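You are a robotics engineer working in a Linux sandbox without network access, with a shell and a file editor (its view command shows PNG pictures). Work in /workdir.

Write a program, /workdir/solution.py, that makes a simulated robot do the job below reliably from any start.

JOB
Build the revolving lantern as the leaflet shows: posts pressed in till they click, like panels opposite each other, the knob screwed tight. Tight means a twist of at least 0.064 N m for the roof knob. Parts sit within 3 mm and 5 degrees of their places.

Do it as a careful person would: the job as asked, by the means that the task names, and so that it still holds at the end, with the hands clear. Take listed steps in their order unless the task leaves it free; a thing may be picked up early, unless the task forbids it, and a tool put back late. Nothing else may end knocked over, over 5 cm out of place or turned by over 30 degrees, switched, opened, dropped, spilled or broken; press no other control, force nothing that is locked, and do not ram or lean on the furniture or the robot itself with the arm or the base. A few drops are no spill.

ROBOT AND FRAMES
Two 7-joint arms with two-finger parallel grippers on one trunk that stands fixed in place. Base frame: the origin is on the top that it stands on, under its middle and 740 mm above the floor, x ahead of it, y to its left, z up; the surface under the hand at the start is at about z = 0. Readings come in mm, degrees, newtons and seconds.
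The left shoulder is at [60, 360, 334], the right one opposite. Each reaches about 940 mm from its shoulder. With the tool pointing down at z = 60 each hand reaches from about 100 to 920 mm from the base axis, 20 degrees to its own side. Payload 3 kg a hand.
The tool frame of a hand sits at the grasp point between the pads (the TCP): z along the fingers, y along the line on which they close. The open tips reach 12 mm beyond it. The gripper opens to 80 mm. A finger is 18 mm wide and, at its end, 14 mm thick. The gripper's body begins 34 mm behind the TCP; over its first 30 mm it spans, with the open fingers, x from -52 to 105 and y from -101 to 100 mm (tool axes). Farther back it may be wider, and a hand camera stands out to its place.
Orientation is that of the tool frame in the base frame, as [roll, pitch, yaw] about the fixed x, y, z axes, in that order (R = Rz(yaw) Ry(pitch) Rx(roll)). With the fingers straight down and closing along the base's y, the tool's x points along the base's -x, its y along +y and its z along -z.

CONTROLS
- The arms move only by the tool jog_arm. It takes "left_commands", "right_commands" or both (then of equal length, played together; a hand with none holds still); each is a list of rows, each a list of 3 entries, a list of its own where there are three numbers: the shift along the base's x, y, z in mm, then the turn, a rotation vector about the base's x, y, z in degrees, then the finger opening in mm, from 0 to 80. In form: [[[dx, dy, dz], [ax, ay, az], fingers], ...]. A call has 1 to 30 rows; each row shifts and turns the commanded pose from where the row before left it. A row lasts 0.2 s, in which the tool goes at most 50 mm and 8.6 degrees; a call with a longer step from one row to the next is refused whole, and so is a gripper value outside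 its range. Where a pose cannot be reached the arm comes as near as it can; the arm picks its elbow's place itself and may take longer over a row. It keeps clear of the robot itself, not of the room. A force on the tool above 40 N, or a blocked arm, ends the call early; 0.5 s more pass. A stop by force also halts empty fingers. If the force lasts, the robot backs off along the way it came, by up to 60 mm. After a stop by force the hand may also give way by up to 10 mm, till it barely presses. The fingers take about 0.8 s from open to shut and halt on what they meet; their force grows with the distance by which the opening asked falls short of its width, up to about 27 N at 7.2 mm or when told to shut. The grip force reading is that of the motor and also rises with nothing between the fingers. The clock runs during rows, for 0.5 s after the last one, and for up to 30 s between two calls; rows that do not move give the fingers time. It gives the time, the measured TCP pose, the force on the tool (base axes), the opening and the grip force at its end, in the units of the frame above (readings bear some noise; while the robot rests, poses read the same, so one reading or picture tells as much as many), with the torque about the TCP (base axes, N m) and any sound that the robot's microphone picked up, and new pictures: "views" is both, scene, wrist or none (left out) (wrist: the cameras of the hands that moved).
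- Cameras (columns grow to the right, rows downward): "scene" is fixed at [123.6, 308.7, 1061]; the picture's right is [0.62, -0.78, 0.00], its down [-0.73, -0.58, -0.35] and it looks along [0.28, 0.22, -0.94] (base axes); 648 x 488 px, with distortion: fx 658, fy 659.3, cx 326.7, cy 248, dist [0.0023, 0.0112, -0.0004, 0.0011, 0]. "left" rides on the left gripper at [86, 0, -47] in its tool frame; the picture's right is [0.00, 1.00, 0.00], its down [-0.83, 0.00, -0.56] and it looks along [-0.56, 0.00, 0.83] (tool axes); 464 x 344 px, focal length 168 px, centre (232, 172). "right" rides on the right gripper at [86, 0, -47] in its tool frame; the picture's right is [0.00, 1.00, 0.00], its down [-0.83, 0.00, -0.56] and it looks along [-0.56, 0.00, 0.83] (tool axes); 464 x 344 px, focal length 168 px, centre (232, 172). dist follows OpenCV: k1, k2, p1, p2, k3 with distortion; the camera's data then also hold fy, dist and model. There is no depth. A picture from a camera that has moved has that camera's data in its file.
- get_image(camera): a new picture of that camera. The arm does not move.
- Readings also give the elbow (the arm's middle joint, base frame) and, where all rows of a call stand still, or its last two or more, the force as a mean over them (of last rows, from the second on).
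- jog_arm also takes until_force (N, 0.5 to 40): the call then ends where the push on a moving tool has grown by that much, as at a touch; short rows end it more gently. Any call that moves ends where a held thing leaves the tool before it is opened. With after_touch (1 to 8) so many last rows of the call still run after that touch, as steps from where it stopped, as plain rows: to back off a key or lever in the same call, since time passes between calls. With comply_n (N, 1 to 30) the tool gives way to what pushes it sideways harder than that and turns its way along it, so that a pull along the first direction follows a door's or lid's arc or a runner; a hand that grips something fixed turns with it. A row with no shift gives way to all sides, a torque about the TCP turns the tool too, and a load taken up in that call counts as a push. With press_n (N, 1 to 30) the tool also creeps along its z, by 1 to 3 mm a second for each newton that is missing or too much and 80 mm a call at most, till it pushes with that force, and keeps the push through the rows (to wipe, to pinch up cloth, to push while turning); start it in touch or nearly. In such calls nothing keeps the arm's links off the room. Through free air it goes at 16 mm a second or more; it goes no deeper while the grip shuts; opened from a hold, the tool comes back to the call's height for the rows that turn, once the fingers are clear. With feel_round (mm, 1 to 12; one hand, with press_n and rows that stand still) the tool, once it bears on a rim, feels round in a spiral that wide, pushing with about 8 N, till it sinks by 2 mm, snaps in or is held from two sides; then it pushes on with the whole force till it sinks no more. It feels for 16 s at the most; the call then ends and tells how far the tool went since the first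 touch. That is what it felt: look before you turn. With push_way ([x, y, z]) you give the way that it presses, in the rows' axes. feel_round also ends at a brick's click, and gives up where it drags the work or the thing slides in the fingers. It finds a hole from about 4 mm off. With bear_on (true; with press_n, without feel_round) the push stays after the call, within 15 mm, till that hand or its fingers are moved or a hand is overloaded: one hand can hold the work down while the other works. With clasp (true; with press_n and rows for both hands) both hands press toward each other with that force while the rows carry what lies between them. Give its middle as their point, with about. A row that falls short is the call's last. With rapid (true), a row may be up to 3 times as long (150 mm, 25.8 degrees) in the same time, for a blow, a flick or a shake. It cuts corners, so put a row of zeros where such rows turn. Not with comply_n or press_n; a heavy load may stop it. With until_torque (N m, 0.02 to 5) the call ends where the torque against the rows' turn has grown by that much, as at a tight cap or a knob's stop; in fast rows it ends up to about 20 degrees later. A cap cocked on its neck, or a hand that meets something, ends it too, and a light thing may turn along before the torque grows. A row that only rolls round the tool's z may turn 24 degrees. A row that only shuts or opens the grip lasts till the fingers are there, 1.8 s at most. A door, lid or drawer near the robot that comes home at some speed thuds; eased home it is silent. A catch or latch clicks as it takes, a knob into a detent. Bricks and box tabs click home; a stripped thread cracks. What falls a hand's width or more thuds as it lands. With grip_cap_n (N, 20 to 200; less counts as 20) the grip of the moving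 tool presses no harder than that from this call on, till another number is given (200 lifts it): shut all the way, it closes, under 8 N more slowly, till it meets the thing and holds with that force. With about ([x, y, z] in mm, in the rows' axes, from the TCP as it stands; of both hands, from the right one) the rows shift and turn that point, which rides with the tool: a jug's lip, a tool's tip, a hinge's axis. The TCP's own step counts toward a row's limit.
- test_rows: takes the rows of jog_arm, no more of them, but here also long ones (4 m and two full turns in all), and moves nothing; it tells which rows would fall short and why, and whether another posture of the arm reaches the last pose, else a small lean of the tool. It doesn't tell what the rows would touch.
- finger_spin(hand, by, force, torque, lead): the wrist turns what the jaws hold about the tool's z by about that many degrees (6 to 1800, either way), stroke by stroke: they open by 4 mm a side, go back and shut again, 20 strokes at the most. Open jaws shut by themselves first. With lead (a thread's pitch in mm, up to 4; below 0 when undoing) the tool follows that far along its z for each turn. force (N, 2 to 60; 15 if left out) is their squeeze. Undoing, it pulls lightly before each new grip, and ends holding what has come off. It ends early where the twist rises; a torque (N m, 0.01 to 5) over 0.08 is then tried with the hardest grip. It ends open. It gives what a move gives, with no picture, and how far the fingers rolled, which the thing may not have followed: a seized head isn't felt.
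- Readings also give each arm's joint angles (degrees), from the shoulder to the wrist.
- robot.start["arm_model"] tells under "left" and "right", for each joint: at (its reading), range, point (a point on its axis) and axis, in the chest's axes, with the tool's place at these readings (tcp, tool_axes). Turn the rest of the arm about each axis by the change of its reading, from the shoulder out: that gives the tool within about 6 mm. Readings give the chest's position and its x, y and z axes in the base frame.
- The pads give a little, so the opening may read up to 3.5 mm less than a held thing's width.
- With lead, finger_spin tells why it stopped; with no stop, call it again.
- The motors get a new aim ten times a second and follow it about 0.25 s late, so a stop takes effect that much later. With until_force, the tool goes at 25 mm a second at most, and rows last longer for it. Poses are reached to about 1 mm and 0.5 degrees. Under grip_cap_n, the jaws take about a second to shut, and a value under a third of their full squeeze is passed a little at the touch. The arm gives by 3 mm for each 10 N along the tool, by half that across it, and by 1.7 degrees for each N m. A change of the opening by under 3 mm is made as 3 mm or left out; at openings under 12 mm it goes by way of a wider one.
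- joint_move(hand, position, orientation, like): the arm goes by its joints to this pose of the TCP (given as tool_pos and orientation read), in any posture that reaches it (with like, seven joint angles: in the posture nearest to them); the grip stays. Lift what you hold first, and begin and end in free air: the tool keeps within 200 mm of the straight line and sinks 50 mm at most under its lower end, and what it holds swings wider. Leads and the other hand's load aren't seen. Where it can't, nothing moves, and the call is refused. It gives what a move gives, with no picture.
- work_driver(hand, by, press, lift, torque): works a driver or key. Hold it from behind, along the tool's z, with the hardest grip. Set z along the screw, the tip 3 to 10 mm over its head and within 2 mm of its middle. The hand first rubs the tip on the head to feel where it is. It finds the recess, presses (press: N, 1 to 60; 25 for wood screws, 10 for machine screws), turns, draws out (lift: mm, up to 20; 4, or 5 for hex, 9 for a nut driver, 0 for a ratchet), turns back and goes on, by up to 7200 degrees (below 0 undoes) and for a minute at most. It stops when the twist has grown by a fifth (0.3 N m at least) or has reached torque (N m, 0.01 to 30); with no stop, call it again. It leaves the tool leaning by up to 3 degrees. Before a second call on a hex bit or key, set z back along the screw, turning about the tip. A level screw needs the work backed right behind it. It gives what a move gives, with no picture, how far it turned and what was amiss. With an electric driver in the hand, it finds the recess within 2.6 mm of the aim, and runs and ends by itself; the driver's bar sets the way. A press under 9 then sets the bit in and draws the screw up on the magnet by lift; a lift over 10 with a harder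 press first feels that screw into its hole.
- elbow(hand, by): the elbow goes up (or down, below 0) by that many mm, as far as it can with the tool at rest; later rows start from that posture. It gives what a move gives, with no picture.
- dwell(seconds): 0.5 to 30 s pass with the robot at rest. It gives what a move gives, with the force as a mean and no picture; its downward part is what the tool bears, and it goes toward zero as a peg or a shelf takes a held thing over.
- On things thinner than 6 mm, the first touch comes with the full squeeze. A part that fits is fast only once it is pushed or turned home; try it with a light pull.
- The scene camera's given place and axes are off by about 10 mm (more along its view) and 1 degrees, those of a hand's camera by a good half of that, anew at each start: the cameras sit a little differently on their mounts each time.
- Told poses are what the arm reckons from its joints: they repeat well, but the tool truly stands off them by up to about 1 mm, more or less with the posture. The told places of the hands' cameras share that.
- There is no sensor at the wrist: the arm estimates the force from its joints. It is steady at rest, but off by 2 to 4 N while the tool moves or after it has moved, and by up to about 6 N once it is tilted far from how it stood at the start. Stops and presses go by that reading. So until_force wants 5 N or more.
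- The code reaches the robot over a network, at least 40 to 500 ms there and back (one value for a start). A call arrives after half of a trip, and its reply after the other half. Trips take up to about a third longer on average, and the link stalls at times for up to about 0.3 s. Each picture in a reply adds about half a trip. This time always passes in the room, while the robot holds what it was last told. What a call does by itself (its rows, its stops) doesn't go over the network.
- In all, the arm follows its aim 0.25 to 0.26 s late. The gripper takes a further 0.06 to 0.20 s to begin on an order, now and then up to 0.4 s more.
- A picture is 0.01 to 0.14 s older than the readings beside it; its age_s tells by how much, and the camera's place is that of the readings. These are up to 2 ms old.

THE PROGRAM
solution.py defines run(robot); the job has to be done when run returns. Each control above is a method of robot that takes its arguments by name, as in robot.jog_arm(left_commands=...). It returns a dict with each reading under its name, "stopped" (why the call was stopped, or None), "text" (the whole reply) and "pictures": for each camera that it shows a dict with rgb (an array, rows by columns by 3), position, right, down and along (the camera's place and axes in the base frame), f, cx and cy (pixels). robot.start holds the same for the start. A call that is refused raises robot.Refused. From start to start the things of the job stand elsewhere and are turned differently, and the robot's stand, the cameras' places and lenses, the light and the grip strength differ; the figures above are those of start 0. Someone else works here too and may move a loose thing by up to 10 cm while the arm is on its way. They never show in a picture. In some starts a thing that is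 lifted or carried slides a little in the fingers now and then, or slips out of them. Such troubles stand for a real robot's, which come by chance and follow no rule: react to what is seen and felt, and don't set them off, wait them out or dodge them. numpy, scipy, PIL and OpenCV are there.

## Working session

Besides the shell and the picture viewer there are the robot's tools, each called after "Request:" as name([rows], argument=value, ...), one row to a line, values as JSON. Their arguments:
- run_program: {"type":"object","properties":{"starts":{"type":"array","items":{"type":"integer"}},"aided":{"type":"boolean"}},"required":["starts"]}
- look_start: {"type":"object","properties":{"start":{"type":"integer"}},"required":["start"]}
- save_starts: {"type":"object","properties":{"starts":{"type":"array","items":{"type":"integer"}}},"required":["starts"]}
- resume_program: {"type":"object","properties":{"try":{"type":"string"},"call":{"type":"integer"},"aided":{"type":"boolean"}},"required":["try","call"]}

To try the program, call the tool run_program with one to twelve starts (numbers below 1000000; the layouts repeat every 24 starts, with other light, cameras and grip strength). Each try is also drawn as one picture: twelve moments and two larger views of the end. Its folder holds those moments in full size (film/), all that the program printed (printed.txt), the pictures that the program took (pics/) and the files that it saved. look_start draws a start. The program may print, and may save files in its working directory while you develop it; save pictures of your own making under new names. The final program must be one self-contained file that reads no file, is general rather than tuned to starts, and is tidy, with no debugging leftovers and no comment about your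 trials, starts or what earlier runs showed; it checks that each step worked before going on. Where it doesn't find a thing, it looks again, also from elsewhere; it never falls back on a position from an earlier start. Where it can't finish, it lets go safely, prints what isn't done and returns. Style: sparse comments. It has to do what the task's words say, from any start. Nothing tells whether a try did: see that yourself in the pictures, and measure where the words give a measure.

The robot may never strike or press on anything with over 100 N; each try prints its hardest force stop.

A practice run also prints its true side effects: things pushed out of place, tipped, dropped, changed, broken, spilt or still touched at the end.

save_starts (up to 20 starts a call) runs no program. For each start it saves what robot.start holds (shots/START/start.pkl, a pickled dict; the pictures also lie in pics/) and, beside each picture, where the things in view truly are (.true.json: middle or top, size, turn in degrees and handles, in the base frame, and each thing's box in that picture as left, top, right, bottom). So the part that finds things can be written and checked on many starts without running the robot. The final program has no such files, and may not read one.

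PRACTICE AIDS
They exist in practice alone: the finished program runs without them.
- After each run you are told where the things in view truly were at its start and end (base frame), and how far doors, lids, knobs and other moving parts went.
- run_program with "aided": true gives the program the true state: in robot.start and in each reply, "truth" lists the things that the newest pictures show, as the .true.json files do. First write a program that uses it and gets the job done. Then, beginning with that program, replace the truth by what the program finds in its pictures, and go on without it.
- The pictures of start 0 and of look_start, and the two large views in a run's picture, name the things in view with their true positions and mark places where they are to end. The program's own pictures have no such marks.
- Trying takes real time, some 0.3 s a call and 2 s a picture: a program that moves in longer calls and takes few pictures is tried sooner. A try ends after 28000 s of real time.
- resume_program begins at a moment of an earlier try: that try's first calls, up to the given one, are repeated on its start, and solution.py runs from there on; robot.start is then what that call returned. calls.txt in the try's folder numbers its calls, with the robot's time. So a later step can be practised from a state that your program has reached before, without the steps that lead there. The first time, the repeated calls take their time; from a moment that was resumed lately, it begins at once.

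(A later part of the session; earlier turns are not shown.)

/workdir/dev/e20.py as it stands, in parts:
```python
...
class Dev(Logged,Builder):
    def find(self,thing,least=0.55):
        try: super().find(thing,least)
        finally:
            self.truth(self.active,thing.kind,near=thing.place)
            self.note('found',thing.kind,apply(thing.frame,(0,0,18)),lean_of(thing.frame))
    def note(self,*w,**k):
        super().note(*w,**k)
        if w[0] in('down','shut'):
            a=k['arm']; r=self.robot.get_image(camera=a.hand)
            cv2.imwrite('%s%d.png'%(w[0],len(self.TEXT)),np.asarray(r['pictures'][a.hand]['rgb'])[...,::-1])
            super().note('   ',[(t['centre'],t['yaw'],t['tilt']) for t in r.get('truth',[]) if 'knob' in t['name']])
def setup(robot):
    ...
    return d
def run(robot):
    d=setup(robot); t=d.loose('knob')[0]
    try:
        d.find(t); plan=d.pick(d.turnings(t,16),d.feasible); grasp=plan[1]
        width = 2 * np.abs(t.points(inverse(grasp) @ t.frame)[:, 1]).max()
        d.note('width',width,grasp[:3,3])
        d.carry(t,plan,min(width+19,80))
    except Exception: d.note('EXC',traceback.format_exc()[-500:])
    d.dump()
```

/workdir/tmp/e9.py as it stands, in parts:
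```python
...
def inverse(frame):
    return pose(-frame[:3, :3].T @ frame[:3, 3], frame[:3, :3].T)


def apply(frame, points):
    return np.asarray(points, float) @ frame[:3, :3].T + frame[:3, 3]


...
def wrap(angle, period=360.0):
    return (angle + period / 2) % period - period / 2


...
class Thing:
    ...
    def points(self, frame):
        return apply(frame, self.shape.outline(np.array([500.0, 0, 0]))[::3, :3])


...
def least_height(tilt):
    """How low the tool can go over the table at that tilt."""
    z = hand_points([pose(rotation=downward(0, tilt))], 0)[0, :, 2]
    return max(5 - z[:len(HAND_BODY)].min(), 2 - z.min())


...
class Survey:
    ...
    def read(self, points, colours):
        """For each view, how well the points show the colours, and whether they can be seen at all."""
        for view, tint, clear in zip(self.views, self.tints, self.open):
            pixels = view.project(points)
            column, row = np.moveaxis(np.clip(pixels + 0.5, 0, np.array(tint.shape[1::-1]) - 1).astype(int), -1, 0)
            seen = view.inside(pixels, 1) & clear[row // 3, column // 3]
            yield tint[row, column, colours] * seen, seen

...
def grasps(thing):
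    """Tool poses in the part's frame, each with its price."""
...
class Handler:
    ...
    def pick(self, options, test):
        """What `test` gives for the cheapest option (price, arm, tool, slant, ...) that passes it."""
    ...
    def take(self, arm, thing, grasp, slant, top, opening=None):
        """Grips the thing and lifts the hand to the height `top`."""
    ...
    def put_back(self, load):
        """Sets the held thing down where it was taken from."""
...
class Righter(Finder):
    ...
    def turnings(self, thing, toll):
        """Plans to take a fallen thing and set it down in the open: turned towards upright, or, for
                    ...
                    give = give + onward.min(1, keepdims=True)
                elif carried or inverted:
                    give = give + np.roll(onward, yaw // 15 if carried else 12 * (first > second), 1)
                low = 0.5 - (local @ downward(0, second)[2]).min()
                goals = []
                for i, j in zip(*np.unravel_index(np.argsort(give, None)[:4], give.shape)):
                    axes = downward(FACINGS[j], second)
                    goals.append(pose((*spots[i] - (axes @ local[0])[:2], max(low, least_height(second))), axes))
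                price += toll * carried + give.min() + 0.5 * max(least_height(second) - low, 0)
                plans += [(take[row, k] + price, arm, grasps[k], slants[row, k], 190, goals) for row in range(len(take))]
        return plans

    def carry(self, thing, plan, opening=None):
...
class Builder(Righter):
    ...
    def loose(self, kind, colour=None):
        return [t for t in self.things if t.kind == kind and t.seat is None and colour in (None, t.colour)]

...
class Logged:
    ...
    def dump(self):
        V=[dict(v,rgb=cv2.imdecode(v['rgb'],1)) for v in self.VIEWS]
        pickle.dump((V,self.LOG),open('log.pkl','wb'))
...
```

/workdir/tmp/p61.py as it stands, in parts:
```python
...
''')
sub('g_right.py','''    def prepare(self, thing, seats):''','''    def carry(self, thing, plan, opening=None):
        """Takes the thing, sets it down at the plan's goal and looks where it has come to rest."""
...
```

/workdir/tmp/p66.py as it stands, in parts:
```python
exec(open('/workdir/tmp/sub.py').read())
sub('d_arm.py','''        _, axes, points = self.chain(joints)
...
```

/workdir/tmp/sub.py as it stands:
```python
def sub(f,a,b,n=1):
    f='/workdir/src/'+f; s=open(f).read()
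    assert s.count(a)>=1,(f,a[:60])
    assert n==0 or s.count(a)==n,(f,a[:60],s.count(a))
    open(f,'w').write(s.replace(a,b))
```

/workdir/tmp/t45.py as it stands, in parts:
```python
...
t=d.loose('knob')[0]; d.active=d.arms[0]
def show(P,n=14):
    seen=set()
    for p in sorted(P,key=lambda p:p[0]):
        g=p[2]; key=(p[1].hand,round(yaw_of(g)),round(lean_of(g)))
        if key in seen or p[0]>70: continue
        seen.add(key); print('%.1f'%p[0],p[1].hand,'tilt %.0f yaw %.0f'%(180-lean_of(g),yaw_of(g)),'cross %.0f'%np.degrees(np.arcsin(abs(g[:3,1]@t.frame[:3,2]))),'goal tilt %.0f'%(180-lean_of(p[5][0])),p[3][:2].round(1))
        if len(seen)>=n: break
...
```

```bash
cd /workdir && python3 - <<'E'
exec(open('/workdir/tmp/sub.py').read())
sub('g_right.py','''                price += toll * carried + give.min() + 0.5 * max(least_height(second) - low, 0)
''','''                price += toll * carried + give.min() + 0.5 * max(least_height(second) - low, 0)
                if thing.kind == "knob" and abs(wrap(yaw, 180)) > 50 and not inverted:  # held end to end, its point has to be on a pad
                    price += 1.5 * max(apply(inverse(grasps[k]) @ thing.frame, (0, 0, 36))[2] - 8, 0)
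''')
s=open('/workdir/dev/e20.py').read()
i=s.index('def run(robot):')
s=s[:i]+'''def run(robot):
    d=setup(robot); t=d.loose('knob')[0]
    try:
        for n in range(4):
            d.find(t); plan=d.pick(d.turnings(t,16),d.feasible); arm,grasp,slant,top,goal=plan
            width = 2 * np.abs(t.points(inverse(grasp) @ t.frame)[:, 1]).max()
            d.note('width',width,grasp[:3,3],'tip',apply(inverse(grasp)@t.frame,(0,0,36)))
            load=d.take(arm,t,grasp,slant,top,min(width+19,80)); d.note('lifted',arm=arm)
            d.put_back(load)
    except Exception: d.note('EXC',traceback.format_exc()[-500:])
    d.dump()
'''
open('/workdir/dev/e20.py','w').write(s)
E
./mk e9 && cp solution.py tmp/e9.py; cat > tmp/t46.py <<'E'
P=d.turnings(t,16); show(P,16)
for p in sorted(P,key=lambda p:p[0])[:1]: print(apply(inverse(p[2])@t.frame,(0,0,36)))
E
python3 tmp/t45.py tmp/t46.py; ./mk e20
```

```text
28.9 left tilt 46 yaw 156 cross 88 goal tilt 46 [0. 0.]
29.7 left tilt 50 yaw 81 cross 15 goal tilt 50 [ 0.6 -0.7]
30.1 left tilt 46 yaw 81 cross 15 goal tilt 46 [ 0.6 -0.7]
33.2 left tilt 50 yaw 96 cross 30 goal tilt 50 [ 0.6 -0.6]
33.6 left tilt 46 yaw 96 cross 30 goal tilt 46 [ 0.6 -0.6]
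35.3 right tilt 36 yaw -174 cross 60 goal tilt 36 [0. 0.]
35.4 left tilt 36 yaw 96 cross 30 goal tilt 36 [ 0.6 -0.6]
35.8 left tilt 50 yaw 111 cross 45 goal tilt 50 [ 0.6 -0.6]
36.0 left tilt 50 yaw 156 cross 88 goal tilt 50 [ 0.7 -0.6]
36.4 left tilt 46 yaw 171 cross 75 goal tilt 46 [ 0.7 -0.6]
36.7 left tilt 46 yaw 111 cross 45 goal tilt 46 [0. 0.]
39.1 left tilt 50 yaw 141 cross 75 goal tilt 50 [0. 0.]
39.1 left tilt 46 yaw -174 cross 60 goal tilt 46 [ 0.7 -0.6]
39.4 right tilt 46 yaw 171 cross 75 goal tilt 46 [0. 0.]
39.6 right tilt 46 yaw -174 cross 60 goal tilt 46 [0. 0.]
40.7 right tilt 50 yaw 156 cross 88 goal tilt 50 [0. 0.]
[-1.37 18.99  5.22]
```

Request:
resume_program(try="068_start117", call=463, aided=true)

```text
start 117: the program ran to its end; ended at 1446 s after 850 calls; force stops 0; side effects: none; picture: runs/070_start117/film.png
truly, at the start (base frame, mm): lantern base middle [186.0, -118.0, 11.0], turned -65.0 degrees; red lantern panel middle [386.0, 380.0, 59.0], turned -86.0 degrees; yellow lantern panel middle [466.0, 386.0, 59.0], turned -86.0 degrees; red lantern panel middle [426.0, 383.0, 59.0], turned -86.0 degrees; yellow lantern panel middle [506.0, 389.0, 59.0], turned -86.0 degrees; round lamp middle [268.0, 403.0, 12.0], turned -110.0 degrees; brass spindle middle [263.0, 254.0, 56.0], turned -81.0 degrees; picture drum middle [437.0, -153.0, 29.0], turned 96.0 degrees; top frame middle [245.0, 82.0, 6.0], turned 174.0 degrees; lantern roof middle [410.0, 83.0, 36.0], turned -96.0 degrees; grooved post middle [441.0, 283.0, 75.0], turned -81.0 degrees; grooved post middle [396.0, 275.0, 75.0], turned -81.0 degrees; grooved post middle [352.0, 268.0, 75.0], turned -81.0 degrees; grooved post middle [308.0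, 261.0, 75.0], turned -81.0 degrees; roof knob middle [149.0, 275.0, 13.0], turned 72.0 degrees; panel holder middle [444.0, 384.0, 11.0], turned -86.0 degrees
truly, at the end (base frame, mm): lantern base middle [185.0, -118.0, 11.0], turned -65.0 degrees; red lantern panel middle [162.0, -69.0, 76.0], turned -155.0 degrees; top frame middle [185.0, -118.0, 138.0], turned 115.0 degrees; lantern roof middle [184.0, -119.0, 172.0], turned -155.0 degrees; grooved post middle [211.0, -46.0, 78.0], turned 115.0 degrees; grooved post middle [113.0, -92.0, 78.0], turned -155.0 degrees; roof knob middle [148.0, 276.0, 12.0], turned 125.0 degrees; steel gear middle [245.0, -805.0, 9.0], turned -90.0 degrees
```

```bash
cd /workdir && cp tmp/fin_068.py solution.py; sed 's/ M\[[^]]*\]//; s/  */ /g' runs/070_start117/notes.txt | grep -v "^posture\|^#" | sed 's/hort: row.*//' | cut -c1-150 | head -90
```

```text
 truth roof knob [149.0, 275.0, 13.0] 72.00 90 [0.0, 26.0]
found knob [149.01 274.07 12.81] 92.00
 no left 28.89 tilt 46 yaw 157 [0. 0.] 
 no left 29.42 tilt 50 yaw 82 [ 0.6 -0.67] 
 no left 29.94 tilt 46 yaw 157 [0.84 0.32] 
 no left 29.94 tilt 46 yaw 157 [-0.29 -0.85] 
 no left 29.64 tilt 46 yaw 82 [ 0.61 -0.66] 
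 no left 29.94 tilt 46 yaw 157 [ 0.65 -0.63] 
 no left 32.31 tilt 46 yaw 82 [-0.35 -0.83] 
 no left 34.15 tilt 46 yaw 97 [0.85 0.3 ] 
 no left 33.10 tilt 50 yaw 97 [-0.32 -0.84] 
 no left 33.30 tilt 50 yaw 82 [0.86 0.26] 
UNWOUND left 3.42 [-145. -7. -5. 118. -0. 80. 1.] l t1049 [-355. 600. 380.3] F[ 0.8 -2.5 -0.8] gap 79.8/0 
 no right 38.95 tilt 46 yaw 172 [0. 0.] s
 no left 35.66 tilt 50 yaw 112 [0.85 0.3 ] 
 no left 35.66 tilt 50 yaw 112 [-0.31 -0.84] 
 no left 36.17 tilt 46 yaw 172 [0.84 0.33] 
 no left 32.74 tilt 50 yaw 82 [0. 0.] 
 no left 36.24 tilt 46 yaw 172 [-0.29 -0.85] 
 no right 39.75 tilt 46 yaw 172 [ 0.65 -0.62] s
 no right 39.75 tilt 46 yaw 172 [0.84 0.33] s
 no left 35.66 tilt 50 yaw 112 [ 0.63 -0.64] 
 no right 39.75 tilt 46 yaw 172 [-0.29 -0.85] s
 no left 39.36 tilt 46 yaw -173 [ 0.65 -0.62] 
 no left 34.01 tilt 46 yaw 82 [0.86 0.27] 
 no left 35.82 tilt 50 yaw 157 [0.84 0.33] 
 no left 35.42 tilt 36 yaw 97 [-0.3 -0.85] 
 no left 35.82 tilt 50 yaw 157 [-0.29 -0.85] 
 no right 40.87 tilt 46 yaw -173 [0.84 0.33] s
 no left 39.36 tilt 46 yaw -173 [0.84 0.33] 
 no right 41.19 tilt 50 yaw 157 [-0.29 -0.85] s
 no left 36.58 tilt 46 yaw 112 [0. 0.] 
 no right 41.19 tilt 50 yaw 157 [0.84 0.33] s
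 no right 40.07 tilt 46 yaw -173 [0. 0.] s
 no left 35.13 tilt 50 yaw 82 [-0.36 -0.83] 
 no left 35.82 tilt 50 yaw 157 [ 0.65 -0.62] 
 no left 37.19 tilt 46 yaw 112 [0.85 0.31] 
== right 44.83 tilt 50 yaw 142 [0. 0.] 
width 39.55 [153.02 269.69 20.65] tip [ 0.27 18.34 13.5 ]
down [-0.18 0.61 0.04] r t1160 [153.3 270.6 20.3] F[ 2. -2.8 4.3] gap 58.9/0 
 [([149.0, 275.0, 13.0], 72.0, 90)]
shut r t1163 [153.3 270.6 20.4] F[ 1.8 -2.8 4.3] gap 36.5/30 
 [([150.0, 275.0, 13.0], 66.0, 91)]
lifted r t1167 [152.6 269.9 190.1] F[ 2.6 -1.8 1. ] gap 36.5/31 
UNWOUND right 1.09 [ 80. 7. 2. 101. -0. 82. 0.] r t1187 [141.5 193.9 379.8] F[ 2.4 -0.5 0.2] gap 50.5/0 
 truth roof knob [148.0, 276.0, 12.0] 125.00 97 [-5.0, 29.0]
found knob [147.32 276.54 12.75] 92.01
UNWOUND right 2.16 [-97. -8. -3. 118. -0. 79. 0.] r t1232 [ -22.9 -833. 379.7] F[ 1.7 -0.7 -0.7] gap 80.0/0 
 no left 30.14 tilt 50 yaw 81 [ 0.6 -0.67] 
 no left 32.21 tilt 46 yaw 171 [0.84 0.33] 
 no left 32.21 tilt 46 yaw 171 [-0.28 -0.85] 
 no left 30.73 tilt 46 yaw 81 [ 0.61 -0.66] 
 no left 32.21 tilt 46 yaw 171 [ 0.65 -0.62] 
 no left 33.00 tilt 46 yaw 81 [-0.34 -0.83] 
 no right 35.66 tilt 46 yaw 171 [0. 0.] s
 no left 34.66 tilt 46 yaw 96 [0.85 0.31] 
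 no left 32.74 tilt 46 yaw 171 [0. 0.] 
 no left 33.64 tilt 50 yaw 96 [-0.32 -0.84] 
 no right 36.46 tilt 46 yaw 171 [ 0.65 -0.62] s
 no left 33.10 tilt 50 yaw 81 [0. 0.] 
 no right 36.46 tilt 46 yaw 171 [0.84 0.33] s
 no right 36.46 tilt 46 yaw 171 [-0.28 -0.85] s
 no left 36.39 tilt 50 yaw 111 [0.85 0.3 ] 
 no left 36.39 tilt 50 yaw 111 [-0.31 -0.84] 
 no left 36.72 tilt 50 yaw 156 [0.84 0.33] 
 no left 36.72 tilt 50 yaw 156 [-0.28 -0.85] 
 no left 34.93 tilt 50 yaw 81 [0.86 0.26] 
 no left 36.39 tilt 50 yaw 111 [ 0.63 -0.64] 
 no left 36.72 tilt 50 yaw 156 [ 0.65 -0.62] 
 no left 39.54 tilt 46 yaw -174 [0.84 0.33] 
 no right 40.77 tilt 46 yaw -174 [0.84 0.33] s
 no left 37.15 tilt 46 yaw 111 [0. 0.] 
 no left 39.50 tilt 50 yaw 141 [0. 0.] 
 no right 39.97 tilt 46 yaw -174 [0. 0.] s
 no left 35.92 tilt 50 yaw 81 [-0.36 -0.83] 
 no left 39.54 tilt 46 yaw -174 [ 0.66 -0.62] 
 no left 34.79 tilt 50 yaw 96 [0.85 0.3 ] 
 no right 42.76 tilt 50 yaw 156 [-0.28 -0.85] s
 no left 40.27 tilt 50 yaw 141 [-0.29 -0.85] 
 no right 42.76 tilt 50 yaw 156 [0.84 0.33] s
 no left 40.27 tilt 50 yaw 141 [0.84 0.32] 
 no right 40.77 tilt 46 yaw -174 [ 0.66 -0.62] s
 no left 34.34 tilt 46 yaw 96 [-0.31 -0.85] 
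 no right 46.42 tilt 50 yaw 141 [0. 0.] s
 no left 33.64 tilt 50 yaw 96 [ 0.63 -0.65] 
 no left 36.89 tilt 50 yaw 156 [0. 0.] 
 no right 42.76 tilt 50 yaw 156 [ 0.65 -0.62] s
 no left 38.30 tilt 46 yaw 111 [0.84 0.31] 
 no left 40.27 tilt 50 yaw 141 [ 0.65 -0.62] 
 no right 47.22 tilt 50 yaw 141 [-0.29 -0.85] s
```

```bash
cd /workdir; cmp solution.py tmp/fin_068.py && echo same; cp tmp/src_068/g_right.py src/g_right.py; diff -r src tmp/src_068 && echo src_restored; sed 's/ M\[[^]]*\]//; s/  */ /g' runs/070_start117/notes.txt | grep -v "^posture\|^#\|^ no" | cut -c1-150 | tail -12
```

```text
same
src_restored
 [([150.0, 275.0, 13.0], 66.0, 91)]
lifted r t1167 [152.6 269.9 190.1] F[ 2.6 -1.8 1. ] gap 36.5/31 
UNWOUND right 1.09 [ 80. 7. 2. 101. -0. 82. 0.] r t1187 [141.5 193.9 379.8] F[ 2.4 -0.5 0.2] gap 50.5/0 
 truth roof knob [148.0, 276.0, 12.0] 125.00 97 [-5.0, 29.0]
found knob [147.32 276.54 12.75] 92.01
UNWOUND right 2.16 [-97. -8. -3. 118. -0. 79. 0.] r t1232 [ -22.9 -833. 379.7] F[ 1.7 -0.7 -0.7] gap 80.0/0 
EXC Traceback (most recent call last):
 File "solution.py", line 2451, in run
 d.find(t); plan=d.pick(d.turnings(t,16),d.feasible); arm,grasp,slant,top,goal=plan
 ^^^^^^^^^^^^^^^^^^^^^^^^
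TypeError: cannot unpack non-iterable NoneType object
```

```bash
cd /workdir && cmp solution.py tmp/fin_068.py && echo same && wc -l solution.py && python -m py_compile solution.py && echo compiled && grep -n -E "open\(|pickle|truth|imwrite|\.save\(|np\.load|json" solution.py | head -20; grep -n "#" solution.py | head -60; ls
```

```text
same
2322 solution.py
compiled
14:# ---------------------------------------------------------------- geometry
91:# ---------------------------------------------------------------- pictures and edge fitting
93:# How the log colour changes across an edge, towards its marked side.
298:# ---------------------------------------------------------------- the kit (mm; each part's origin is its foot)
442:# The share of its edges that a picture shows of a thing whose place is right.
519:# ---------------------------------------------------------------- arms
755:# ---------------------------------------------------------------- free space
854:# ---------------------------------------------------------------- finding things by their colours
899:# Points of a resting thing with the colour they should show (or should not, where the weight is below 0).
923:# For things that have fallen over: their marks, the yaws to try these at, and the frames they may have there.
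935:# For things that may lie any way: their colour, points within and beyond their outline, the turns that keep this
936:# outline about the same, and the things that have that colour too.
1175:# ---------------------------------------------------------------- handling
1192:# Grasp points in the part's frame (the surest first), its width there, the opening to come with, the hand's tilts,
1193:# and the yaws at which the part looks alike.
1463:        opening = opening_for(thing) - 10 * thing.cramped  # gives up the safety margin round the fingers
1608:# ---------------------------------------------------------------- looking around
1610:# Hand, bearing and distance from its shoulder of the looks over the table.
1817:# ---------------------------------------------------------------- things that lie on their side or their head
1942:# ---------------------------------------------------------------- building
1944:# Height over its seat from which a part can strike, how far short of the seat it counts as in, and the push to send it home.
2262:            there = arm.gap > GRIPS["knob"][1] + 10.5  # the jaws end a spin some 12 mm wider than what they turned
__pycache__
dev
fin
mk
pics
runs
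shots
solution.py
src
start0
tmp
truth.pkl
```

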